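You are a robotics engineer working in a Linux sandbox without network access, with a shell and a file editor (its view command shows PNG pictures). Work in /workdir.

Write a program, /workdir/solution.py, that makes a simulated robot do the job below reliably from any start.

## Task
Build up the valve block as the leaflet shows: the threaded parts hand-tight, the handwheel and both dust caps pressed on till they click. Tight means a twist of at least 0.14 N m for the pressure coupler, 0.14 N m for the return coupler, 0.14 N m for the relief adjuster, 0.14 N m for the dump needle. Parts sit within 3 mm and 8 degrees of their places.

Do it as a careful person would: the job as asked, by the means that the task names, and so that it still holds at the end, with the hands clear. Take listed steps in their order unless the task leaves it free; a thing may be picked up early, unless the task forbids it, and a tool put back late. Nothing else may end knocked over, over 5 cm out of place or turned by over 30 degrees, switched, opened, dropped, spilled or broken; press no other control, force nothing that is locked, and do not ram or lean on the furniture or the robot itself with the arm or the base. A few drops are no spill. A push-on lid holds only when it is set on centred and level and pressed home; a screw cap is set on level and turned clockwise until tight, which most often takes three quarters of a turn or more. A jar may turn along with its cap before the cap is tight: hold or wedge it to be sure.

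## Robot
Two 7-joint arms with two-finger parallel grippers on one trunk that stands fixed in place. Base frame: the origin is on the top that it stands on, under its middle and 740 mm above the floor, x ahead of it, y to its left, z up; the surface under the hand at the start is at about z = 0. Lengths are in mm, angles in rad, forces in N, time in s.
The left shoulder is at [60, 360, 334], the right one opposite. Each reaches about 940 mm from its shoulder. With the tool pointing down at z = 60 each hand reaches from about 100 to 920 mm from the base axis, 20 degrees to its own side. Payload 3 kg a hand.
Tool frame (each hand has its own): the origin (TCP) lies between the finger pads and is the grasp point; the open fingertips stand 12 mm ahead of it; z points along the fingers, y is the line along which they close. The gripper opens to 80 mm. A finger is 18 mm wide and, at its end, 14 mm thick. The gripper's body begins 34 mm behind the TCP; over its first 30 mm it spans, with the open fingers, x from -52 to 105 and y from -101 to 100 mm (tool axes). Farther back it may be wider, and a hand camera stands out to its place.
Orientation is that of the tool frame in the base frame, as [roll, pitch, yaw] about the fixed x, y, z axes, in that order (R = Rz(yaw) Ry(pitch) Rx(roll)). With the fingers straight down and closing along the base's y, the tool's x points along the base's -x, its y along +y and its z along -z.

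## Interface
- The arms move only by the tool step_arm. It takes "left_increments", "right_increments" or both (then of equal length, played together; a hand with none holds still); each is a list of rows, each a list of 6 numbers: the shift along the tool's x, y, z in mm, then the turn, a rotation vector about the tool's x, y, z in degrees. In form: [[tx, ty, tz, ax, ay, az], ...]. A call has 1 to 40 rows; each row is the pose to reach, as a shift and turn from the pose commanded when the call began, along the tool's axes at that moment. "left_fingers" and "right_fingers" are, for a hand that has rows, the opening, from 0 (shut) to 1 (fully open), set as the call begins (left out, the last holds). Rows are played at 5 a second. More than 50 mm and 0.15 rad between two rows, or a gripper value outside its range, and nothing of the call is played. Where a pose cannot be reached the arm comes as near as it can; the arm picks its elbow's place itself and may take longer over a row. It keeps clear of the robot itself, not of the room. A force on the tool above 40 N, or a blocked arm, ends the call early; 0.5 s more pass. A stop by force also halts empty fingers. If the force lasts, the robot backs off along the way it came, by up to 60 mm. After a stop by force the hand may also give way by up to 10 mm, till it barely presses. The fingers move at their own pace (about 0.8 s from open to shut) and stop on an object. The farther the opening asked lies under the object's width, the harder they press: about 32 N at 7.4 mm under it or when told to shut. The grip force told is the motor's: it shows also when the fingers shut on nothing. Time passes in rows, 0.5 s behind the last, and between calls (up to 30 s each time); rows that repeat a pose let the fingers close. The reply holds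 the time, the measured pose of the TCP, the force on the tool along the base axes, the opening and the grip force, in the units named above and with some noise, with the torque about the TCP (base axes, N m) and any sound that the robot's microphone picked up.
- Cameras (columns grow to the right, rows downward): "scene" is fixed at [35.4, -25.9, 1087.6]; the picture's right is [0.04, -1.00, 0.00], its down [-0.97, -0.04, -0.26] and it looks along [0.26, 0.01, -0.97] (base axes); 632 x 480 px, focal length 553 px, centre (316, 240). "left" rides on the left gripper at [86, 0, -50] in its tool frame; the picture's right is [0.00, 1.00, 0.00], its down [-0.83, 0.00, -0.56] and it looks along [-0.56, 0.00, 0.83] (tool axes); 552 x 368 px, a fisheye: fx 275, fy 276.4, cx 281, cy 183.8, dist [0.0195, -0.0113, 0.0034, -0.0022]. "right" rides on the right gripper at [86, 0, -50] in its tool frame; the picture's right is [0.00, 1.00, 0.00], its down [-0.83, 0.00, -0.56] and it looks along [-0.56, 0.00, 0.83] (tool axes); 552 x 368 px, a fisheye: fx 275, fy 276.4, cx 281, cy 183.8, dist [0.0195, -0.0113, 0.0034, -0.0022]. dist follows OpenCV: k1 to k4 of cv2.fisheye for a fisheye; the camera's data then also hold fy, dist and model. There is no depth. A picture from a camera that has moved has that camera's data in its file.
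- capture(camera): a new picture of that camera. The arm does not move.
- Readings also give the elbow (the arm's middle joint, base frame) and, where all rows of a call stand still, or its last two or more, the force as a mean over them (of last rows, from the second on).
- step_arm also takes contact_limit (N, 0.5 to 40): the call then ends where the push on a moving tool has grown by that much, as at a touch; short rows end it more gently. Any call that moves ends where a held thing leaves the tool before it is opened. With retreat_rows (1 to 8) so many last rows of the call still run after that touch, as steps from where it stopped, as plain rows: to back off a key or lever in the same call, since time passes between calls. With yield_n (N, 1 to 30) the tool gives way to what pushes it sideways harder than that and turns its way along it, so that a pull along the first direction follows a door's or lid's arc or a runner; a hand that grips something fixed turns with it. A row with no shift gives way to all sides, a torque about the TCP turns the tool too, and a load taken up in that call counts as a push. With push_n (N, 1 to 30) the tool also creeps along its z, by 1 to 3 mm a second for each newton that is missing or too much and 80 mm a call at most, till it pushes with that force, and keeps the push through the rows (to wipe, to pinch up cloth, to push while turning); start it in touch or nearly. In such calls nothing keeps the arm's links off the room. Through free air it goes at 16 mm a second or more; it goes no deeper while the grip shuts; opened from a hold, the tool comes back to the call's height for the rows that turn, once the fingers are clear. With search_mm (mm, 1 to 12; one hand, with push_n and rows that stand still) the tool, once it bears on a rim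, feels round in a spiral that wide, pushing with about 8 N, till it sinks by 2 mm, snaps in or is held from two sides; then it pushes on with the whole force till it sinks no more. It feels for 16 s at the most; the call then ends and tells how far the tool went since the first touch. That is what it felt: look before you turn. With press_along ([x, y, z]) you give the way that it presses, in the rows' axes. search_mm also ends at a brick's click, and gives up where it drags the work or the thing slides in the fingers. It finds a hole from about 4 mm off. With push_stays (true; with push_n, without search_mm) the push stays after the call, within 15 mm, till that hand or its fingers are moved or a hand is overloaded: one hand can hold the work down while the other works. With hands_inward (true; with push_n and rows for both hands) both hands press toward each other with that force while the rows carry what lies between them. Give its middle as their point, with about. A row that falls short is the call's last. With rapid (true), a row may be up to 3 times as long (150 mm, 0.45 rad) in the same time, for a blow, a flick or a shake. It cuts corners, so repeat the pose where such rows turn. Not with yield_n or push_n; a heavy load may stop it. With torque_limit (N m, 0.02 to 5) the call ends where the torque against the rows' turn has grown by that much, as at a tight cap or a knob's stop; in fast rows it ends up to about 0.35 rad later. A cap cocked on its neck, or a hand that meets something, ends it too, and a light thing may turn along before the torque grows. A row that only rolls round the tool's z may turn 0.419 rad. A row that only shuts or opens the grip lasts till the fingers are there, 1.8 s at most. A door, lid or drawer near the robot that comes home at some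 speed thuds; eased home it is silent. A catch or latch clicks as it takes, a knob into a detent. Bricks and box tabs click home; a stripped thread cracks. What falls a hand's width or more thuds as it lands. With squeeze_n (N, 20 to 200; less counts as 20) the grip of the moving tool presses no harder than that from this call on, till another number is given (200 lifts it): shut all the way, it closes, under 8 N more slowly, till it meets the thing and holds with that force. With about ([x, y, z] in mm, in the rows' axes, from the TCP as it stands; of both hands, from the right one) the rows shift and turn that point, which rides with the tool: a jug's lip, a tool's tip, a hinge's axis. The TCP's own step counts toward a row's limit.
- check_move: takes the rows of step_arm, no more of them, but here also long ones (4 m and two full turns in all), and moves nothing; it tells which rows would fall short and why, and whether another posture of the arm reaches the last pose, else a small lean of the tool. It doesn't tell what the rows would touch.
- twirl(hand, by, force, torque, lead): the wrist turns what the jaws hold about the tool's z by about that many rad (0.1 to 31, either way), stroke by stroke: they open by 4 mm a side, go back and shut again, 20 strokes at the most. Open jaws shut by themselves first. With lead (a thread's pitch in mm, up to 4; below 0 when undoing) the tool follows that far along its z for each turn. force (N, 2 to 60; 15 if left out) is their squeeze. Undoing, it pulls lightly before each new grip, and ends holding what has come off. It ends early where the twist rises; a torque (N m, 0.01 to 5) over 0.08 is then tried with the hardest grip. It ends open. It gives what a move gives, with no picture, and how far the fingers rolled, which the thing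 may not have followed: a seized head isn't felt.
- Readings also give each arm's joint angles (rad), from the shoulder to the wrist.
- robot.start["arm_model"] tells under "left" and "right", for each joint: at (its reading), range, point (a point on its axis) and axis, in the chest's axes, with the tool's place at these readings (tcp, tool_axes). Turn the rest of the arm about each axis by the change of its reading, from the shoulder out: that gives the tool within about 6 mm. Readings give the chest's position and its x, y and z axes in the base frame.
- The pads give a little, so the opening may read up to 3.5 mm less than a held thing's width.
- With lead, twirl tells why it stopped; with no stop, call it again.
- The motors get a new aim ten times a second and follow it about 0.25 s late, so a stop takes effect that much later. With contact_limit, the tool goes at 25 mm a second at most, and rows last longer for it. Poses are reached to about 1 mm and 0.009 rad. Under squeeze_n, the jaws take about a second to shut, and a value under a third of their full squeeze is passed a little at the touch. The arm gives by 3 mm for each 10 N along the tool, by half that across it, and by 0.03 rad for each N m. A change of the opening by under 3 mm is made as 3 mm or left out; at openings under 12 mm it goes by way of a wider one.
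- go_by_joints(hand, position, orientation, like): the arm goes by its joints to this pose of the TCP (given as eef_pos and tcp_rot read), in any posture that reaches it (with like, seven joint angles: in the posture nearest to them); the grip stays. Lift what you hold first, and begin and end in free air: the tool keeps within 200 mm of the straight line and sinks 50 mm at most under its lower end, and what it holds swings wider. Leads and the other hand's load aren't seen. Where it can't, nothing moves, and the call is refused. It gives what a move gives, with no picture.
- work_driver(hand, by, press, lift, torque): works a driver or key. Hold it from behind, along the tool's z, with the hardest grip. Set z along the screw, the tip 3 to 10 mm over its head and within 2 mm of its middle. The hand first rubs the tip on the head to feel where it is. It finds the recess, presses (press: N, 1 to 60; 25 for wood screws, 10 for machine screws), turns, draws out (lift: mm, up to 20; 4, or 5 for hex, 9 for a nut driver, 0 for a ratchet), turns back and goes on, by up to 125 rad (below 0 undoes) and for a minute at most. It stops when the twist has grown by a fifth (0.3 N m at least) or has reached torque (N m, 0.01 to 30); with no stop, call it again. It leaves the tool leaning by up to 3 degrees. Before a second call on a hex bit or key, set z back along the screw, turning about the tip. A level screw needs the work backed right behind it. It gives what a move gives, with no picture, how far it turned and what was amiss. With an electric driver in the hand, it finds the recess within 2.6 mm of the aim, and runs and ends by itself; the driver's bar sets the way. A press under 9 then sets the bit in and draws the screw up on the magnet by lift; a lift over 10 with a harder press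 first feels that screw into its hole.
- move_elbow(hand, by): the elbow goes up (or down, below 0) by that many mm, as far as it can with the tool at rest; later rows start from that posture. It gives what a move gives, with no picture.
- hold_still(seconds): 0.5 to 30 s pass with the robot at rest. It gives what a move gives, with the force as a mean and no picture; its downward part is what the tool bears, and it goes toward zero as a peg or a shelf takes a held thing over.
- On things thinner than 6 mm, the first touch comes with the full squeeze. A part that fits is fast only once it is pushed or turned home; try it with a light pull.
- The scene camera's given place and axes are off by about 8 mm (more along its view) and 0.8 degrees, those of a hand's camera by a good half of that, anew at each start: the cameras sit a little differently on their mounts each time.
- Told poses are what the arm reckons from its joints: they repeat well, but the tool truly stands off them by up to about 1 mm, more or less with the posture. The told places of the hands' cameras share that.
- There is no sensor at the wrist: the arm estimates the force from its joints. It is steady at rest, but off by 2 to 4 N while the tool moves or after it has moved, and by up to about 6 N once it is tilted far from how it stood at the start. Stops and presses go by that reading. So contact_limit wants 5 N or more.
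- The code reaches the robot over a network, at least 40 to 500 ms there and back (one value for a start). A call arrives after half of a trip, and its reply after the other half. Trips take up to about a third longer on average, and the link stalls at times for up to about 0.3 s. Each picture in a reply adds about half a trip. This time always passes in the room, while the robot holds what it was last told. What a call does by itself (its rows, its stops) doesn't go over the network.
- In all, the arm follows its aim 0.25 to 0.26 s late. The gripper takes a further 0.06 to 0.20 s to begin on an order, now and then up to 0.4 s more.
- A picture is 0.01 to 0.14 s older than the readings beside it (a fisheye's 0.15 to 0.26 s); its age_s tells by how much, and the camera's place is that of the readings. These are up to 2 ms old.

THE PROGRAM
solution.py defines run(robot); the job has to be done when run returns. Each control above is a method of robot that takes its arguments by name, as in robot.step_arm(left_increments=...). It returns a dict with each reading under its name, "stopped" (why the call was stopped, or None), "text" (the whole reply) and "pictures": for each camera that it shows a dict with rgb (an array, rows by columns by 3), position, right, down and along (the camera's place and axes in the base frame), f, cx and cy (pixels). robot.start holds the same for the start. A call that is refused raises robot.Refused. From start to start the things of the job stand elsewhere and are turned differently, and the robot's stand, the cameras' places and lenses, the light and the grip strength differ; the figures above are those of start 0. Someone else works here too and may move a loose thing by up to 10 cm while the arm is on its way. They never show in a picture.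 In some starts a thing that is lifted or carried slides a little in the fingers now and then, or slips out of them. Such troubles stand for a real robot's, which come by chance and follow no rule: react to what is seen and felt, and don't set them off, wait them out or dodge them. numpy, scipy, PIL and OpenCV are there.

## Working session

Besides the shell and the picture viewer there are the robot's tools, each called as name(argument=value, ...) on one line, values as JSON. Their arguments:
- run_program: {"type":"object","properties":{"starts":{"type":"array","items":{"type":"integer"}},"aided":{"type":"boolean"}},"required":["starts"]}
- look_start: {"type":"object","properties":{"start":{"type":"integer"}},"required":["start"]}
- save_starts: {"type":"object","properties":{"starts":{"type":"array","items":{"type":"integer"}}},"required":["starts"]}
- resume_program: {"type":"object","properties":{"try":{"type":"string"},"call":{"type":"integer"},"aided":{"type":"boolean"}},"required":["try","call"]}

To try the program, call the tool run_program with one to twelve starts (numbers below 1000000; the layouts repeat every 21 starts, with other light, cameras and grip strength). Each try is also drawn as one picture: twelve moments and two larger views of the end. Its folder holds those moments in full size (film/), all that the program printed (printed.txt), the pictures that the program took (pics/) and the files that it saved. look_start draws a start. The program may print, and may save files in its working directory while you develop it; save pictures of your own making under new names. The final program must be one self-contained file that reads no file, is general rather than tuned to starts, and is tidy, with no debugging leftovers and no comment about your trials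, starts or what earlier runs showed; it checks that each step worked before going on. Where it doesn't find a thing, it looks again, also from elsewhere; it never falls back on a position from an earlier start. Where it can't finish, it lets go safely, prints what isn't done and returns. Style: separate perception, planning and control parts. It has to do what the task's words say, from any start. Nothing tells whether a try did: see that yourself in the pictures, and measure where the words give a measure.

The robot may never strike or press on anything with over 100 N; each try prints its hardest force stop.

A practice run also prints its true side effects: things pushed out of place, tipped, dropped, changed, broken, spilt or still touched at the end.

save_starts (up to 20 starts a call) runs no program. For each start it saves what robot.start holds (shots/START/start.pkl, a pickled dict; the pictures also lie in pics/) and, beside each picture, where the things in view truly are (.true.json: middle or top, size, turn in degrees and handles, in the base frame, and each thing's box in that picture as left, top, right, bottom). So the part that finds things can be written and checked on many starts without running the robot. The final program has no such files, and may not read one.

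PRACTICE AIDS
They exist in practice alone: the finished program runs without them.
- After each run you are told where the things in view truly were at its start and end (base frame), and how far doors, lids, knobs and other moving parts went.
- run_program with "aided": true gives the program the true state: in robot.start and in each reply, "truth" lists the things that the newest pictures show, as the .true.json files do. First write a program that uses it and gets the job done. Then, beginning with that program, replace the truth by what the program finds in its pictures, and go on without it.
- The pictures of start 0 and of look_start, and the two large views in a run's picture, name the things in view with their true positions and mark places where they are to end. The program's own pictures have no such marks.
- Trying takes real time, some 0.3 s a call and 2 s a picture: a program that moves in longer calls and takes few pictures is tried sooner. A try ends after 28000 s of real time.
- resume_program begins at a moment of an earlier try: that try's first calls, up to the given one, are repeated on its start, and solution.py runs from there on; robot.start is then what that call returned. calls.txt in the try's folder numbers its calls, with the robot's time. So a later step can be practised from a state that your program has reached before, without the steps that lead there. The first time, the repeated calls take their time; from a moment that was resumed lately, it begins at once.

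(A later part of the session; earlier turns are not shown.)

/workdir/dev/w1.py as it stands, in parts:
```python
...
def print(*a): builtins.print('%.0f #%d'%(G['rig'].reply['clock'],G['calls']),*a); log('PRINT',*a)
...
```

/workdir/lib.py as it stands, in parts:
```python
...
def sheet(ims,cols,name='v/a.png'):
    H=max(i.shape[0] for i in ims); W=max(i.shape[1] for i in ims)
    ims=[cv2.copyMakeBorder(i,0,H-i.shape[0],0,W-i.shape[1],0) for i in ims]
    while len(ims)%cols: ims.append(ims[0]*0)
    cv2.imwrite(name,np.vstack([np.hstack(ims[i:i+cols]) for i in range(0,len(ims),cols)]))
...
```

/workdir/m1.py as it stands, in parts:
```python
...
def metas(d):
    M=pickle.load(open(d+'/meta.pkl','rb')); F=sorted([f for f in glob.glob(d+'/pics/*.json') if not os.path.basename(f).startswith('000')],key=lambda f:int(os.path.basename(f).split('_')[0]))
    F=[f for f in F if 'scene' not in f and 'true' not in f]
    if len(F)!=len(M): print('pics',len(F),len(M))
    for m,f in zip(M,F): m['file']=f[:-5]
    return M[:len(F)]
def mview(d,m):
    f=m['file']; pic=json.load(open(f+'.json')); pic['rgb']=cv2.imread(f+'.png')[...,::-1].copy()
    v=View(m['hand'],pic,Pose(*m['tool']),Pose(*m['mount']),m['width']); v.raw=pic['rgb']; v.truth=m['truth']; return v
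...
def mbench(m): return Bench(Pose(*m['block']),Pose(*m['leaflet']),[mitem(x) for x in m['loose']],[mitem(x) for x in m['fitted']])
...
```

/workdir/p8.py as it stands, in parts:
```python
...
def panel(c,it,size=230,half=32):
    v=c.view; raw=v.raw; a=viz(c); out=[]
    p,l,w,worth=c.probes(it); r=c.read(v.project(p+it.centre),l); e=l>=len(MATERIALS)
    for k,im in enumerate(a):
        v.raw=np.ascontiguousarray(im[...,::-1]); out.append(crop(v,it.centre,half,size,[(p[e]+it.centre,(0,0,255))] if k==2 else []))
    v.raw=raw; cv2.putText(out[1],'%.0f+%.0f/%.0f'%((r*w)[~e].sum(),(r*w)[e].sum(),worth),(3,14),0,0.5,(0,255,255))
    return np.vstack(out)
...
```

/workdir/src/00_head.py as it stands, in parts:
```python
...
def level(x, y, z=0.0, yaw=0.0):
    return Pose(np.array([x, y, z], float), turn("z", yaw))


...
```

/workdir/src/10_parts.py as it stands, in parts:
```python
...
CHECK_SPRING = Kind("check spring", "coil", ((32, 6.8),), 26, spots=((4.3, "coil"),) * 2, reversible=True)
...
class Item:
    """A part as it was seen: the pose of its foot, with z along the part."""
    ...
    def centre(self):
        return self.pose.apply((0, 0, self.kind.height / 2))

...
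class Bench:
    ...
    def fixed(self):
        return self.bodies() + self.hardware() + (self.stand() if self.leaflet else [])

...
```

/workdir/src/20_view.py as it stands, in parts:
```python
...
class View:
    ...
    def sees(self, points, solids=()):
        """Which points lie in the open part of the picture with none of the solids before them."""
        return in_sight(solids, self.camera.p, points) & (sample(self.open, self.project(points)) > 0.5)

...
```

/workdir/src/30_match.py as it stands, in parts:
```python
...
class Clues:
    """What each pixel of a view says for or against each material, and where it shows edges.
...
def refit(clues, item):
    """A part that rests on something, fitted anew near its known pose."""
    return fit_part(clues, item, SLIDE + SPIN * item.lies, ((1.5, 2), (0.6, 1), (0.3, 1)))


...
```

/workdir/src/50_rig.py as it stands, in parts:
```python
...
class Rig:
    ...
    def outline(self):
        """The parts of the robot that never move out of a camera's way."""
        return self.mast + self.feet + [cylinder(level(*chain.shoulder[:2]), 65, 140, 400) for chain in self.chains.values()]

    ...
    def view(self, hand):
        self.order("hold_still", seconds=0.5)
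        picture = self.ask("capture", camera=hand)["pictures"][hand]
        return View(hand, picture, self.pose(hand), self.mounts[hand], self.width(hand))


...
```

```bash
cd /workdir && sed -n '419,592p' runs/020_start1/log.txt | grep -v "LOWERED" | cut -c1-175 | awk 'NR<32 || (NR>70 && NR<125)'
```

```text
 2222.4 #1022   !! go_by_joints right the part slipped out of the fingers [ 418.  -225.6  143.5] [-0.17, -0.05, 0.59, 2.66, -0.29, 0.72, -0.48] [-0.09, -0.05, 1.22, 2.56, -0.2
 2222.4 #1022 PRINT relief adjuster at RELIEF: the part slipped out of the fingers
 2224.1 #1023     step_arm right [ 418.  -225.6  143.4] yaw-115 w 80.0 F [-2.2, 0.9, -1.0] M [-0.19, -0.32, -0.11]   
 2224.1 #1023 ===== relief adjuster at RELIEF
 2250.6 #1040 searched relief adjuster ['relief adjuster c[ 373.6 -197.6   16. ] tilt90.0 m0.39 s1936 ERR[-1.4 -0.6 -8. ] ttilt137']
 2264.8 #1047 inspect relief adjuster c[ 376.8 -193.2   16. ] tilt90.0 m0.48 s1763 ERR[ 1.8  3.8 -8. ] ttilt137
 2264.8 #1047 plan None cpu 194
 2264.8 #1047 plan ('right', 'pitch 30>30', 'w32.0 o52.8 cost 0.5 2.1 tot 3.5', 'to', [405.0, -480.0, 17.0]) cpu 194
 2277.2 #1050     step_arm right [ 387.1 -191.5   59.9] yaw-168 w 53.1 F [-2.2, 1.8, -1.7] M [-0.14, -0.24, 0.07]   
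 2281.6 #1053     step_arm right [ 407.4 -187.    96.3] yaw-168 w 53.1 F [-3.6, 1.7, -1.0] M [-0.08, -0.44, -0.1]   
 2281.6 #1053 PRINT relief adjuster at RELIEF: the relief adjuster is no longer where it was
 2281.6 #1053 ===== relief adjuster at RELIEF
 2285.6 #1055     step_arm right [ 409.5 -169.4  163.3] yaw161 w 80.0 F [-1.7, 1.4, -1.4] M [-0.19, -0.27, -0.15]   
 2312.4 #1073 searched relief adjuster ['relief adjuster c[ 374.4 -197.6   16. ] tilt90.0 m0.45 s2340 ERR[-0.6 -0.6 -8. ] ttilt137']
 2328.2 #1081 inspect relief adjuster c[ 375.6 -193.6   16. ] tilt90.0 m0.46 s1657 ERR[ 0.6  3.4 -8. ] ttilt137
 2328.2 #1081 plan ('left', 'pitch 0>90', 'w32.0 o52.8 cost 0.4 12.8 tot 15.6', 'to', [262.0, 6.0, 78.0]) cpu 208
 2328.2 #1081 plan ('right', 'pitch 15>15', 'w32.0 o52.8 cost 0.4 2.2 tot 3.5', 'to', [409.0, -480.0, 17.0]) cpu 209
 2345.7 #1084     step_arm right [ 376.4 -193.9   60.6] yaw-174 w 53.1 F [-0.3, 2.4, 0.7] M [-0.21, -0.2, 0.05]   
 2349.8 #1087     step_arm right [ 386.  -192.3   95.9] yaw-174 w 53.1 F [-2.3, 1.1, -2.3] M [-0.15, -0.39, 0.04]   
 2349.8 #1087 PRINT relief adjuster at RELIEF: the relief adjuster is no longer where it was
 2349.8 #1087 ===== relief adjuster at RELIEF
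 2353.5 #1089     step_arm right [ 345.2 -194.7  188.7] yaw-167 w 80.0 F [-1.4, 1.9, -1.9] M [-0.25, -0.17, -0.05]   
 2381.2 #1105 searched relief adjuster ['relief adjuster c[ 373.6 -198.    16. ] tilt90.0 m0.42 s2183 ERR[-1.4 -1.  -8. ] ttilt137']
 2398.1 #1113 inspect relief adjuster c[ 375.6 -197.6   16. ] tilt90.0 m0.51 s1699 ERR[ 0.6 -0.6 -8. ] ttilt137
 2398.1 #1113 plan ('left', 'pitch 15>75', 'w32.0 o52.8 cost 0.7 2.0 tot 5.1', 'to', [262.0, 6.0, 78.0]) cpu 218
 2426.3 #1121     step_arm left [ 360.5 -196.4   61.1] yaw174 w 53.1 F [0.1, -1.2, 0.1] M [0.25, 0.15, -0.12]   
 2427.8 #1123 confirm relief adjuster c[ 375.6 -197.9   16. ] tilt90.0 m0.50 s2284 ERR[ 1.4 -0.8  7.9] ttilt137
 2429.9 #1124     step_arm left [ 361.8 -196.2   55.4] yaw175 w 53.1 F [-0.5, -1.0, 1.0] M [0.2, -0.04, -0.1]   
 2431.1 #1125     step_arm left [ 364.1 -197.4   50. ] yaw175 w 53.1 F [0.3, -1.2, 0.5] M [0.23, 0.14, -0.12]   
 2433.7 #1126     step_arm left [ 372.7 -197.    15.7] yaw175 w 53.1 F [0.2, -0.6, -0.6] M [0.01, -0.01, -0.07]   
 2435.7 #1127     step_arm left [ 372.8 -197.    16.1] yaw175 w 31.7 F [1.4, -0.9, 0.0] M [-0.02, -0.05, -0.07]   
 2506.2 #1170     step_arm left [264.3   5.5 101.7] yaw30 w 31.4 F [0.4, -2.7, -3.1] M [0.24, -0.32, 0.07]   
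 2507.7 #1171     step_arm left [260.7   8.1 108.6] yaw30 w 31.4 F [0.7, -2.1, -2.9] M [0.33, -0.35, -0.1]   
 2508.9 #1172     step_arm left [261.    8.2 102.1] yaw30 w 31.4 F [0.2, -2.6, -1.1] M [0.23, -0.08, 0.12]   
 2511.5 #1173     step_arm left [261.8   7.3  95. ] yaw30 w 31.4 F [-0.5, -2.5, -0.1] M [0.19, -0.33, 0.02]  stopped in row 8 (left hand): contact 
 2512.9 #1174     step_arm left [260.8   7.7 101.5] yaw30 w 31.4 F [0.1, -2.4, -3.1] M [0.39, -0.34, -0.04]   
 2514.3 #1175     step_arm left [262.6   4.4 108.6] yaw30 w 31.4 F [0.3, -2.4, -3.4] M [0.28, -0.32, -0.08]   
 2515.5 #1176     step_arm left [262.5   3.5 102.1] yaw30 w 31.4 F [0.3, -2.9, -0.8] M [0.19, -0.19, 0.25]   
 2518.1 #1177     step_arm left [262.4   3.1  95.3] yaw30 w 31.4 F [-0.1, -3.2, 0.7] M [0.16, -0.24, 0.21]  stopped in row 8 (left hand): contact 
 2519.5 #1178     step_arm left [262.1   3.9 101.7] yaw30 w 31.4 F [0.4, -3.2, -2.5] M [0.35, -0.21, 0.11]   
 2521.2 #1179     step_arm left [262.6   6.8 123.2] yaw30 w 31.4 F [0.2, -2.6, -1.9] M [0.13, -0.21, -0.12]   
 2521.2 #1179 PRINT relief adjuster at RELIEF: the relief adjuster at RELIEF does not go in
 2521.2 #1179 set_down
 2522.8 #1180     step_arm left [262.5   6.6 123.8] yaw30 w 80.0 F [0.2, -2.4, -0.8] M [0.2, -0.22, 0.08]   
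 2522.8 #1180 ===== relief adjuster at RELIEF
 2522.8 #1180 screw
 2530.0 #1184     step_arm left [262.6   6.2  90.1] yaw60 w 47.0 F [-0.1, 0.2, -0.2] M [-0.07, 0.03, -0.16]   
 2533.7 #1185     twirl left [262.6   6.3  90.1] yaw60 w 0.0 F [0.0, 0.2, -0.4] M [-0.07, 0.03, -0.16] {'fingers rolled': 0.0, 'strokes': 0} the jaws are shut, and hold nothin
 2535.6 #1186     step_arm left [261.9   6.3 128.6] yaw60 w 0.0 F [0.5, -1.1, -2.8] M [0.01, 0.05, -0.3]   
 2535.6 #1186 gauge
 2538.8 #1189     step_arm left [262.2   6.2 134.9] yaw60 w 0.0 F [-0.3, -0.7, -2.7] M [0.09, -0.05, -0.42]   
 2545.9 #1190     step_arm left [262.2   5.8  90.1] yaw60 w 0.0 F [-1.0, 0.0, 0.4] M [0.04, -0.05, -0.03]   
 2548.1 #1191     step_arm left [262.4   6.6 134.8] yaw60 w 0.0 F [-1.0, -0.4, -1.8] M [0.11, -0.13, -0.34]   
 2549.6 #1193 GAUGE relief adjuster at RELIEF None home 51 true ([-6.0, 38.0], 90, [218.8, 116.9])
 2549.6 #1193 PRINT relief adjuster at RELIEF: it is not in its port
 2549.6 #1193 ===== relief adjuster at RELIEF
 2555.8 #1196     step_arm left [376.3  43.2 151.6] yaw56 w 79.7 F [-1.3, -0.4, -1.1] M [-0.16, -0.09, -0.12]   
 2717.0 #1275 searched relief adjuster ['relief adjuster c[481.4 123.3  16. ] tilt90.0 m0.60 s2712 ERR[0.4 0.3 0. ] ttilt90']
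 2730.0 #1281 inspect relief adjuster c[481.4 123.3  16. ] tilt90.0 m0.70 s2082 ERR[0.4 0.3 0. ] ttilt90
 2730.0 #1281 plan None cpu 239
 2730.0 #1281 plan ('right', 'pitch 15>0', 'w38.0 o52.0 cost 7.5 3.1 tot 12.8', 'to', [420.0, -480.0, 17.0]) cpu 241
 2760.0 #1289     step_arm right [470.3 125.   60.7] yaw169 w 51.8 F [-3.4, 2.0, 1.9] M [-0.14, -0.34, -0.13]   
 2761.4 #1291 confirm relief adjuster c[481.7 123.3  16. ] tilt90.0 m0.70 s2728 ERR[-0.6  0.5  0.2] ttilt90
 2763.5 #1292     step_arm right [471.9 125.1  55.7] yaw170 w 51.8 F [-1.8, 1.7, 2.4] M [-0.15, -0.24, -0.15]   
 2764.7 #1293     step_arm right [472.6 125.2  49.3] yaw170 w 51.8 F [-2.5, 3.0, 2.3] M [-0.24, -0.36, -0.13]   
 2767.1 #1294     step_arm right [482.2 123.1  15.4] yaw170 w 51.8 F [-2.0, 1.5, 0.1] M [-0.2, -0.37, -0.15]   
 2768.7 #1295     step_arm right [482.  123.1  15.4] yaw170 w 37.4 F [-1.7, 0.7, 0.3] M [0.07, -0.32, -0.06]   
 2771.5 #1296     step_arm right [460.9 126.6  96.2] yaw169 w 37.4 F [-2.6, 1.3, -0.9] M [-0.12, -0.21, -0.24]   
 2771.5 #1296 set_down
 2787.6 #1302     step_arm right [ 420.5 -480.    31.9] yaw90 w 37.4 F [-0.6, 2.9, -1.0] M [-0.43, -0.21, -0.08]   
 2788.8 #1303     step_arm right [ 420.1 -479.4   25.3] yaw90 w 37.4 F [-2.4, 1.7, -0.7] M [-0.22, -0.4, -0.01]   
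 2791.2 #1304     step_arm right [ 419.7 -480.5   16.1] yaw90 w 37.4 F [-2.7, 1.1, 0.4] M [0.06, -0.49, -0.08]   
 2792.6 #1305     step_arm right [ 419.7 -480.6   15.6] yaw90 w 51.2 F [-2.4, 2.4, 2.5] M [-0.04, -0.46, -0.07]   
 2795.2 #1306     step_arm right [ 419.8 -480.4   95. ] yaw90 w 51.2 F [-2.7, 1.9, 0.3] M [-0.16, -0.38, -0.2]   
 2800.6 #1309     step_arm right [ 432.8 -527.5   97.7] yaw56 w 80.0 F [-2.5, 1.9, -0.8] M [-0.22, -0.2, -0.18]   
 2815.3 #1317 inspect relief adjuster c[ 419.7 -482.6   16. ] tilt90.0 m0.65 s2578 ERR[-0.3  0.4  0. ] ttilt90
 2815.3 #1317 plan ('right', 'pitch 25>65', 'w32.0 o52.8 cost 0.6 1.3 tot 5.0', 'to', [262.0, 6.0, 86.0]) cpu 256
 2831.4 #1321     step_arm right [ 408.7 -482.7   61.7] yaw180 w 53.1 F [-2.6, 3.1, 2.5] M [-0.1, 0.05, -0.32]   
 2832.9 #1323 confirm relief adjuster c[ 419.7 -482.6   16. ] tilt90.0 m0.67 s3863 ERR[ 0.3  0.4 -0.1] ttilt90
 2834.9 #1324     step_arm right [ 409.2 -483.1   56.7] yaw180 w 53.1 F [-2.3, 3.0, 3.4] M [-0.26, -0.07, -0.29]   
 2836.3 #1325     step_arm right [ 408.5 -482.    49.3] yaw180 w 53.1 F [-3.3, 1.4, 2.7] M [0.05, -0.12, -0.16]   
 2838.6 #1326     step_arm right [ 408.7 -482.7   15.8] yaw180 w 53.1 F [-3.6, 2.1, 1.7] M [-0.2, -0.33, -0.26]   
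 2840.2 #1327     step_arm right [ 408.6 -482.6   16. ] yaw180 w 31.4 F [-3.9, 2.3, 2.0] M [-0.16, -0.33, -0.25]   
 2843.0 #1328     step_arm right [ 409.3 -483.3   96.4] yaw180 w 31.4 F [-3.1, 1.9, -0.9] M [-0.22, -0.43, -0.17]   
 2843.0 #1328 insert
```

```bash
cd /workdir && cat src/30_match.py
```

```text
# ======================================================================================
# Perception: the parts
# ======================================================================================

MATERIALS = {                                # typical tints, their spread, how often it looks like its background
    "steel": ((-0.05, -0.01, 0.2), (0.08, 0.05, 0.45), 0.25),
    "dull steel": ((-0.3, -0.04, -0.2), (0.3, 0.06, 0.4), 0.6),
    "coil": ((-0.06, 0.0, -0.05), (0.08, 0.05, 0.5), 0.3),
    "black": ((-0.04, 0.0, -0.5), (0.1, 0.05, 0.6), 0.05),
    "brass": ((0.13, -0.55, 0.05), (0.14, 0.17, 0.45), 0.05),
    "dull brass": ((-0.2, -0.53, -0.45), (0.3, 0.14, 0.35), 0.1),
    "red": ((1.0, -0.07, -0.2), (0.25, 0.07, 0.45), 0.05),
    "blue": ((-0.47, 0.52, 0.1), (0.2, 0.1, 0.35), 0.05),
    "yellow": ((0.16, -1.2, 0.3), (0.09, 0.28, 0.3), 0.05)}
LAYERS = tuple(MATERIALS) + ("upright edges", "slanting edges", "plain")
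GREYS, METALS = 4, (LAYERS.index("steel"), LAYERS.index("brass"))     # a metal is dull where it mirrors the bench
CLEAR_MATCH, FAINT_MATCH, LEAST_SUPPORT = 0.22, 0.13, 100
EDGE_WORTH = 2.5                             # a length of edge counts as much as a strip of surface this wide


def tints(rgb):
    """Log ratios of red and of blue to green, and the log brightness."""
    red, green, blue = np.moveaxis(np.log(rgb + 14), -1, 0)
    return np.stack([red - green, blue - green, (red + green + blue) / 3], -1)


def likelihood(deviation, spread):
    """The log density of deviations from a typical tint, with tails longer than a bell's."""
    spread = np.array(spread, np.float32)
    return -4 * np.log1p(np.square(deviation) @ spread ** -2 / 5) - np.log(spread).sum()


@lru_cache(maxsize=2000)
def sketch(kind, polar, distance):
    """What shows of a part, in its own frame, from a place at this angle to its axis, over its x.

    Returns points on its surface with their normals, materials and areas, and its edges with their lengths.
    """
    solids = [cylinder(level(0, 0), band[1] * (1.05 if index == kind.hexagon else 1), section[0], section[1])
              for index, (band, section) in enumerate(zip(kind.bands, kind.sections()))]
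    side, middle = turn("y", polar), kind.height / 2 * UP
    eye, step = middle + distance * side[:, 2], np.sqrt(kind.radius * (kind.height + kind.radius) / 110)
    span = step * np.arange(0.5 - 44 // step, 44 // step)
    rays = unit(middle + grid(span, span, (0,)) @ side.T - eye)
    depth, band = first_hit(solids, eye, rays)
    points, band = (eye + rays * np.minimum(depth, 1e4)[:, None])[band >= 0], band[band >= 0]
    radius = np.hypot(points[:, 0], points[:, 1])
    flat = radius < np.array([solid.rounding for solid in solids])[band] - 0.01
    normals = np.where(flat[:, None], UP * np.sign(eye[2] - points[:, 2:]), unit(points * (1, 1, 0)))
    materials = np.array([LAYERS.index((*entry, kind.finish)[2]) for entry in kind.bands])[band]
    edges = []
    for end, spot in zip((0, kind.height), kind.spots):
        if spot:
            materials[flat & (radius < spot[0]) & (np.abs(points[:, 2] - end) < 0.1)] = LAYERS.index(spot[1])
            edges.append(ring(spot[0], end, step=step))
    for solid in solids:
        low, high = solid.pose.p[2] + np.array([-1, 1]) * solid.half[2]
        edges += [ring(solid.rounding, z, step=step) for z in (low, high)]
        if eye[0] > solid.rounding * 1.5:
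            x = solid.rounding ** 2 / eye[0]
            y = np.sqrt(solid.rounding ** 2 - x * x)
            edges += [line((x, side, low), (x, side, high), step) for side in (-y, y)]
    edges = np.vstack(edges)
    edges = edges[in_sight([solid.grown(-0.15) for solid in solids], eye, edges[:, :3], 0)]
    lengths = step * np.linalg.norm(np.cross(edges[:, 3:], unit(eye - edges[:, :3])), axis=1)
    return np.c_[points, normals], materials, step ** 2, edges, lengths


class Clues:
    """What each pixel of a view says for or against each material, and where it shows edges.

    All that is known to be there is background; what stands before it and differs from it is a clue.
    Wary clues, for finding parts that might be anywhere, leave out where the background is not plain.
    """

    def __init__(self, view, bench, robot, wary=True):
        self.view, self.wary, self.solids, self.unclaimed = view, wary, bench.fixed() + robot, view.open.copy()
        tint = tints(view.rgb)
        faces, busy, printed = self._faces(bench, robot)
        busy, printed = busy & wary, printed & wary
        mat = tint[(faces == 0) & (view.open > 0)]
        tint[..., 2] -= np.median(mat[:, 2] if len(mat) > 500 else tint[..., 2])
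        layers = [likelihood(tint - np.float32(typical), spread) for typical, spread, _ in MATERIALS.values()]
        vivid = np.max(layers[GREYS:], 0) > np.max(layers[:GREYS], 0) + 2
        plain = likelihood(tint - self._background(tint, faces, vivid), (0.06, 0.03, 0.12))
        plain = np.maximum(plain, np.max(layers, 0) - 3)
        for index, (_, _, alike) in enumerate(MATERIALS.values()):
            odds = np.log(alike + (1 - alike) * np.exp(np.minimum(layers[index] - plain, 5))) / 3
            layers[index] = np.where(busy if index < GREYS else printed, np.minimum(odds, 0), odds)
        layers += [edges * ~busy for edges in self._edges(tint)] + [~busy]
        self.layers = np.vstack([np.uint8(128.5 + 127 * np.clip(layer * view.open, -1, 1)) for layer in layers])

    def _faces(self, bench, robot):
        """Numbers the known face that each pixel shows; marks where none is plain, and where there is print."""
        height, width = self.view.open.shape
        rays = self.view.rays(grid(np.arange(0.5, height, 2), np.arange(0.5, width, 2))[:, ::-1])
        eye, bodies = self.view.camera.p, bench.bodies()
        depth, which = first_hit(bodies + [s.grown(1.5) for s in self.solids[len(bodies):]], eye, rays)
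        floor = -eye[2] / np.minimum(rays[:, 2], -1e-3)
        which[depth > floor] = -1
        points = eye + rays * np.minimum(depth, floor)[:, None]
        beyond = distance_to([bench.mat()], points) > 0
        faces = np.where((which >= len(bodies)) | beyond, 99, 0)
        for index, body in enumerate(bodies):
            outward = np.abs(body.pose.inverse().apply(points[which == index])) - body.half
            faces[which == index] = 1 + 3 * index + outward.argmax(1)
        faces[distance_to(bench.holes(), points) < 0] = 99
        printed = beyond | (distance_to(bench.prints(), points) < 0)
        faces, printed = (cv2.resize(np.uint8(mask).reshape(height // 2, -1), (width, height), interpolation=0)
                          for mask in (faces, printed))
        highest, lowest = cv2.dilate(faces, np.ones((7, 7))), cv2.erode(faces, np.ones((7, 7)))
        return faces, (highest != lowest) | (highest == 99), printed > 0

    def _background(self, tint, faces, vivid):
        usual = np.zeros((100, 3), np.float32)
        for face in np.unique(faces):
            usual[face] = np.median(tint[faces == face], 0)
        rest = (tint - usual[faces])[::4, ::4]
        unknown = (vivid | (faces == 99) | (self.view.open == 0))[::4, ::4]
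        rest[unknown] = RANDOM.choice((-1, 1), (unknown.sum(), 1)) * 0.3
        window = int(np.clip(2000 / self.view.camera.p[2], 5, 14)) * 2 + 1
        rest = cv2.medianBlur(np.uint8(np.clip(128.5 + 128 * rest, 0, 255)), window)
        return usual[faces] + cv2.resize(np.float32(rest), faces.shape[::-1]) / 128 - 1

    @staticmethod
    def _edges(tint):
        """The edges' strength, from 0 to 1 as against those near by, times the cosine and sine of twice their angle."""
        tint = cv2.GaussianBlur(tint * np.float32((1, 1, 1.3)), (0, 0), 0.6)
        gx, gy = (cv2.Scharr(tint, -1, *order) for order in ((1, 0), (0, 1)))
        upright, slanting = (gx * gx - gy * gy).sum(-1), 2 * (gx * gy).sum(-1)
        strength = np.sqrt(np.hypot(upright, slanting)) + 1e-6
        rival = np.maximum(cv2.dilate(strength, np.ones((5, 5))), cv2.dilate(strength, np.ones((11, 11))) / 2)
        scale = strength * np.hypot(rival, 4 * np.median(strength))
        return upright / scale, slanting / scale

    def read(self, pixels, layers):
        """The clues, from -1 to 1, in these layers at these pixels."""
        height = len(self.unclaimed)
        rows = np.minimum(np.maximum(pixels[..., 1], 0), height - 1) + np.float32(layers * height)
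        columns = np.ascontiguousarray(np.broadcast_to(pixels[..., 0], rows.shape))
        if not rows.size:
            return rows
        return (cv2.remap(self.layers, columns, rows, cv2.INTER_LINEAR, borderValue=128).reshape(rows.shape) - np.float32(128)) / 127

    def shows(self, points, size=0.0):
        """Which of these points, that lie within so far of the first, could give a clue."""
        solids = in_line(self.solids, self.view.camera.p, points[0], size) if size else self.solids[:4]
        shown = sample(self.unclaimed, self.view.project(points)) > 0.5
        shown[shown] = in_sight(solids, self.view.camera.p, points[shown])
        return shown

    def claim(self, item):
        """Takes the pixels of a part out of the search for others."""
        for bottom, top, radius in item.kind.sections():
            rims = item.pose.apply(np.r_[ring(radius + 1.5, bottom - 1), ring(radius + 1.5, top + 1)][:, :3])
            if self.view.sees(rims, in_line(self.solids, self.view.camera.p, item.centre, item.kind.size)).any():
                cv2.fillConvexPoly(self.unclaimed, cv2.convexHull(np.int32(self.view.project(rims) + 0.5)), 0)
        self.layers.reshape(len(LAYERS), *self.unclaimed.shape)[:, self.unclaimed == 0] = 128

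    def probes(self, item):
        """The points of a part that could give a clue, from its centre, with the layer to read and the weight of each."""
        camera, centre = self.view.camera, item.centre
        eye = (camera.p - centre) @ item.pose.R
        distance = np.linalg.norm(eye)
        surface, layers, area, edges, lengths = sketch(item.kind, 3 * round(angle_between(eye, UP) / 3),
                                                       round(1.25 ** round(np.log(distance) / np.log(1.25))))
        pose = item.pose @ level(0, 0, 0, np.degrees(np.arctan2(eye[1], eye[0])))
        points, normals = pose.apply(surface[:, :3]), surface[:, 3:] @ pose.R.T
        rays = unit(points - camera.p)
        layers = layers + (np.isin(layers, METALS) & (rays[:, 2] < 2 * (rays * normals).sum(1) * normals[:, 2]))
        x, y = trace(self.view, camera.inverse() @ pose, edges)[1].T
        points = np.vstack([points] + [pose.apply(edges[:, :3])] * 2)
        layers = np.r_[layers, np.repeat([len(MATERIALS), len(MATERIALS) + 1], len(edges))]
        weights = np.r_[np.full(len(surface), area), EDGE_WORTH * np.r_[lengths * (x * x - y * y), lengths * 2 * x * y]]
        worth = np.r_[np.full(len(surface), area), EDGE_WORTH / 2 * np.r_[lengths, lengths]]
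        shown, nearness = self.shows(np.r_[[centre], points], item.kind.size)[1:], min(1.0, 200 / distance)
        worth *= np.maximum(self.read(self.view.project(points), LAYERS.index("plain")), np.where((GREYS <= layers) & (layers < len(MATERIALS)), 1, 0.2))
        return points[shown] - centre, layers[shown], weights[shown] * nearness, worth[shown].sum() * nearness


def in_line(solids, eye, point, size):
    """Those of the solids that may hide something within so far of a point from the eye."""
    centres = np.array([solid.pose.p for solid in solids]) - eye
    aside = np.linalg.norm(np.cross(centres, unit(point - eye)), axis=1)
    near = aside < size + np.linalg.norm([solid.half for solid in solids], axis=1)
    return [solid for solid, is_near in zip(solids, near) if is_near]


def fit_part(clues, item, freedoms, schedule):
    """Move a part to where the clues speak most for it.

    A freedom is a shift and a turn about its centre; the schedule holds the sizes of the steps along
    them, and how many are tried to each side.
    """
    for size, count in schedule:
        steps = size * grid(*[range(-count, count + 1)] * len(freedoms)) @ np.array(freedoms, float)
        turns = Rotation.from_rotvec(steps[:, 3:], degrees=True).as_matrix()
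        support, most, centre = np.zeros(len(steps)), 100.0, item.centre
        for clue in clues:
            points, layers, weights, worth = clue.probes(item)
            camera = clue.view.camera
            local = np.float32(camera.R.T @ turns) @ np.float32(points.T)
            local += np.float32((centre + steps[:, :3] - camera.p) @ camera.R)[..., None]
            support += clue.read(clue.view.lens(local.transpose(0, 2, 1)), layers) @ np.float32(weights)
            most += worth
        best = np.argmax(support - 1e-3 * np.abs(steps).sum(1))
        pose = Pose(centre + steps[best, :3], turns[best]) @ item.pose.shifted(-centre)
        item = Item(item.kind, pose, support[best], support[best] / most)
    return item


SLIDE = ((1, 0, 0, 0, 0, 0), (0, 1, 0, 0, 0, 0))
LIFT = ((0, 0, 1, 0, 0, 0),)
SPIN = ((0, 0, 0, 0, 0, 3),)


def agreement(clues, bench, points):
    """For each material, and each of these points, how far the views agree that it shows over that point."""
    floor, result = bench.floor(points), 0
    for height in (8, 18, 30):
        places = points * (1, 1, 0) + np.outer(floor + height, UP)
        total, count = np.zeros((len(MATERIALS), len(points))), np.ones(len(points))
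        for clue in clues:
            near = np.flatnonzero(np.linalg.norm(places - clue.view.camera.p, axis=1) < 480)
            near = near[clue.shows(places[near])]
            total[:, near] += np.sqrt(np.maximum(clue.read(clue.view.project(places[near]), np.arange(len(MATERIALS))[:, None]), 0))
            count[near] += 1
        result = np.maximum(result, total / count)
    return result


def identify(clues, bench, point, kinds):
    """The best fit of one of these kinds to what is seen near a point, however it stands or lies there, or None."""
    spots = point + grid((0, -12, 12), (0, -12, 12), (bench.floor(point[None])[0] + 20,))
    clues = sorted(clues, key=lambda clue: np.linalg.norm(clue.view.camera.p - point) / (clue.shows(spots, 20).mean() + 0.01))[:4]
    floors = np.unique(bench.floor(spots).round())

    def best_of(kind, ways):
        rough = [fit_part(clues[:3], Item(kind, kind.resting(point + floor * UP, *way)), SLIDE, ((4, 4),))
                 for way in ways for floor in floors]
        return max((fit_part(clues, item, SLIDE + SPIN * item.lies, ((2, 2), (0.8, 1), (0.4, 1)))
                    for item in sorted(rough, key=lambda item: -item.support)[:2]), key=lambda item: item.support)

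    fits = [best_of(kind, [(0, 0)]) for kind in kinds]
    if max(fits, key=lambda item: item.support).match < 0.65:
        fits += [best_of(kind, [(yaw, 90 + kind.lean) for yaw in range(0, 360 - 180 * kind.reversible, 30)]) for kind in kinds]
    return max(filter(bench.has_room_for, fits), key=lambda item: item.support, default=None)


def claim(clues, item):
    for clue in clues:
        clue.claim(item)


def refit(clues, item):
    """A part that rests on something, fitted anew near its known pose."""
    return fit_part(clues, item, SLIDE + SPIN * item.lies, ((1.5, 2), (0.6, 1), (0.3, 1)))


def review(clues, bench):
    """Claims the clues of all known parts, and forgets the loose ones that are plainly gone."""
    for item in bench.fitted:
        claim(clues, item)
    for item in sorted(bench.loose, key=lambda item: -item.kind.size):
        fit = refit(clues, item)
        if fit.match < 0 and -fit.support > item.kind.radius * item.kind.height / 8:
            bench.loose.remove(item)
        else:
            claim(clues, item)


def discover(clues, bench, low, high):
    """Adds to the loose parts those between these corners that account for clues which nothing has claimed."""
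    xs, ys = np.arange(low[0], high[0], 4), np.arange(low[1], high[1], 4)
    points, around = grid(xs, ys, (0,)), grid(*[range(-16, 17, 4)] * 2, (0,))
    heat = ndimage.gaussian_filter(agreement(clues, bench, points).max(0).reshape(len(xs), len(ys)), 0.8)
    peaks = np.flatnonzero((heat == ndimage.maximum_filter(heat, 7)) & (heat > 0.12))
    doubtful = []
    for point in points[peaks[np.argsort(-heat.flat[peaks])]]:
        if not bench.missing():
            break
        local = ndimage.gaussian_filter(agreement(clues, bench, point + around).reshape(-1, 9, 9), (0, 0.8, 0.8))
        strengths = dict(zip(MATERIALS, local.max((1, 2))))
        kinds = [kind for kind in bench.unfitted() if strengths[kind.finish] > 0.4 * local.max()]
        if kinds and local[:, 3:6, 3:6].max() > 0.12:
            item = identify(clues, bench, point, kinds)
            if item is None or item.support < LEAST_SUPPORT:
                continue
            if item.match > CLEAR_MATCH:
                bench.loose.append(item)
                claim(clues, item)
            elif item.match > FAINT_MATCH:
                doubtful.append(item)
    for item in sorted(doubtful, key=lambda item: -item.match):
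        if item.kind in bench.missing() and refit(clues, item).match > FAINT_MATCH:
            bench.loose.append(item)
            claim(clues, item)
```

```bash
cd /workdir && sed -n 196,222p runs/020_start1/log.txt | grep -v step_arm | cut -c1-190; cat p8.py | cut -c1-260 | head -30; cat > m5.py <<'E'
from m1 import *
d='runs/020_start1'; ims=[]; it=Item(CHECK_SPRING,level(264,50,10))
c0=[]
for m in metas(d):
    if m['block'] and m['leaflet'] and m['call']<740:
        v=mview(d,m); B=mbench(m); dist=np.linalg.norm(v.camera.p-it.centre)
        if dist<300 and v.sees(it.centre[None],B.fixed()).all():
            c=Clues(v,B,RIG.outline()); f=refit([c],it); c2=Clues(v,B,RIG.outline(),False); f2=refit([c2],it)
            c0.append((dist,m['call'],m['tag'],f.match,f.support,f2.match,f2.support,c))
for x in sorted(c0,key=lambda x:x[0])[:16]: print(round(x[0]),x[1],x[2],np.round(x[3:7],2),x[-1].view.camera.p-it.centre)
sheet([panel(x[-1],it,200,30) for x in sorted(c0,key=lambda x:x[0])[:7]],7)
E
OMP_NUM_THREADS=1 python m5.py
```

```text
 1064.5 #538   !! go_by_joints left the robot refused: it found no way there; nothing moved [ 254.4 -124.2  258.2] [1.87, 0.22, -0.63, 2.0, -0.11, 1.28, 1.24] [2.24, -0.13, -0.58, 2.58, -0.0
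 1064.5 #538 BLOCKED left the robot refused: it found no way there; nothing moved [1.87, 0.22, -0.63, 2.0, -0.11, 1.28, 1.24] [2.24, -0.13, -0.58, 2.58, -0.07, 0.68, 1.51]
 1096.5 #553 survey missing ['check spring'] [('dump handwheel', [446.0, 298.0, 8.0], 0, 0.78), ('return dust cap', [176.0, -231.0, 12.0], 0, 0.84), ('relief spring', [195.0, 88.0, 8.0], 90,
 1096.5 #553 searched check spring []
 1370.1 #691 survey missing [] [('return dust cap', [176.0, -231.0, 12.0], 0, 0.84), ('relief spring', [195.0, 87.0, 8.0], 90, 0.72), ('pressure dust cap', [76.0, -96.0, 9.0], 0, 0.86), ('pr
 1370.1 #691 searched check spring ['check spring c[263.7  50.1  26. ] tilt0.0 m0.13 s163 ERR[-0.3  0.1  0. ] ttilt0']
 1392.0 #697 inspect None
 1417.5 #712 searched check spring ['check spring c[264.5  50.5  26. ] tilt0.0 m0.13 s147 ERR[0.5 0.5 0. ] ttilt0']
 1435.6 #719 inspect check spring c[264.5  50.5  26. ] tilt0.0 m0.26 s234 ERR[0.5 0.5 0. ] ttilt0
 1435.6 #719 plan ('left', 'pitch 0>0', 'w13.6 o31.6 cost 5.4 0.6 tot 8.6', 'to', [318.0, -62.0, 85.0]) cpu 142
 1445.0 #724 confirm check spring c[264.5  50.5  26. ] tilt0.0 m0.22 s344 ERR[ 0.5  0.5 -0. ] ttilt0
 1449.8 #727 LOWERED short 0.6 miss [ 0.1 -0.1 -0.6]
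 1454.2 #729 insert
 1459.6 #734 HELD left check spring c[318.3 -65.7 106.1] tilt0.1 m0.00 s0 ERR[ 0.3  0.3 -1.1] ttilt1 pitch 0 drift [0.4 0.4 0.1] yaw 90
 1468.1 #737 LOWERED short -0.3 miss [-0.1  0.5  0.3]
from p6 import *
def panel(c,it,size=230,half=32):
    v=c.view; raw=v.raw; a=viz(c); out=[]
    p,l,w,worth=c.probes(it); r=c.read(v.project(p+it.centre),l); e=l>=len(MATERIALS)
    for k,im in enumerate(a):
        v.raw=np.ascontiguousarray(im[...,::-1]); out.append(crop(v,it.centre,half,size,[(p[e]+it.centre,(0,0,255))] if k==2 else []))
    v.raw=raw; cv2.putText(out[1],'%.0f+%.0f/%.0f'%((r*w)[~e].sum(),(r*w)[e].sum(),worth),(3,14),0,0.5,(0,255,255))
    return np.vstack(out)
if __name__=='__main__':
  ims=[]
  for d,xy in (('runs/014_start1',(-30,84)),('runs/015_start32',(66,44))):
    V,B=load(d,('survey','calib','close')); T=truth_of(d); it=min(T,key=lambda i:np.linalg.norm((i.centre-B.block.p)[:2]-xy))
    V=sorted([v for v in V if v.sees(it.centre[None]+UP*10,B.fixed())[0]],key=lambda v:np.linalg.norm(v.camera.p-it.centre))[:7]
    ims+=[panel(Clues(v,B,RIG.outline()),it) for v in V]
  sheet(ims,7)
124 724 /bring/pick/confirm [  0.17 132.95   0.18 148.06] [ 0.1  88.43 87.18]
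151 369 /fasten [  0.23  92.83   0.36 260.84] [-62.35  14.76 136.98]
157 694 /bring/inspect [  0.24 105.89   0.29 194.62] [-49.8   28.36 145.76]
157 719 /bring/inspect [  0.26 120.44   0.32 210.7 ] [-39.97  31.52 148.99]
163 274 /bring/inspect [  0.12  45.64   0.3  225.25] [-90.69  -4.38 135.17]
167 715 /bring/inspect [  0.22 116.29   0.29 202.58] [104.4    9.11 129.87]
184 392 /bring/insert [  0.19 101.13   0.26 180.99] [126.75  -1.3  134.02]
194 409 /fasten [  0.21  85.39   0.27 151.84] [135.12 -21.22 137.79]
198 31 /find_fixtures [  0.09  30.17   0.37 289.81] [-125.56   -7.3   152.3 ]
200 139 /bring/inspect [  0.05  18.98   0.17 113.43] [-119.27   88.33  133.94]
207 503 /bring/search/survey [  0.27 156.28   0.32 224.55] [ 24.66  87.63 185.58]
207 589 /bring/search [  0.36 136.03   0.36 160.74] [  2.64 -28.23 204.81]
213 28 /find_fixtures [  0.26  72.66   0.34 129.04] [ -9.29 -41.45 208.91]
218 426 /bring/search [  0.21 101.56   0.28 169.42] [ 26.52  65.96 206.06]
220 459 /bring/search [  0.21  95.24   0.29 175.12] [ -3.81  70.74 208.37]
221 59 /find_fixtures [  0.16  73.86   0.22 124.18] [ 54.37  -2.2  214.2 ]
```

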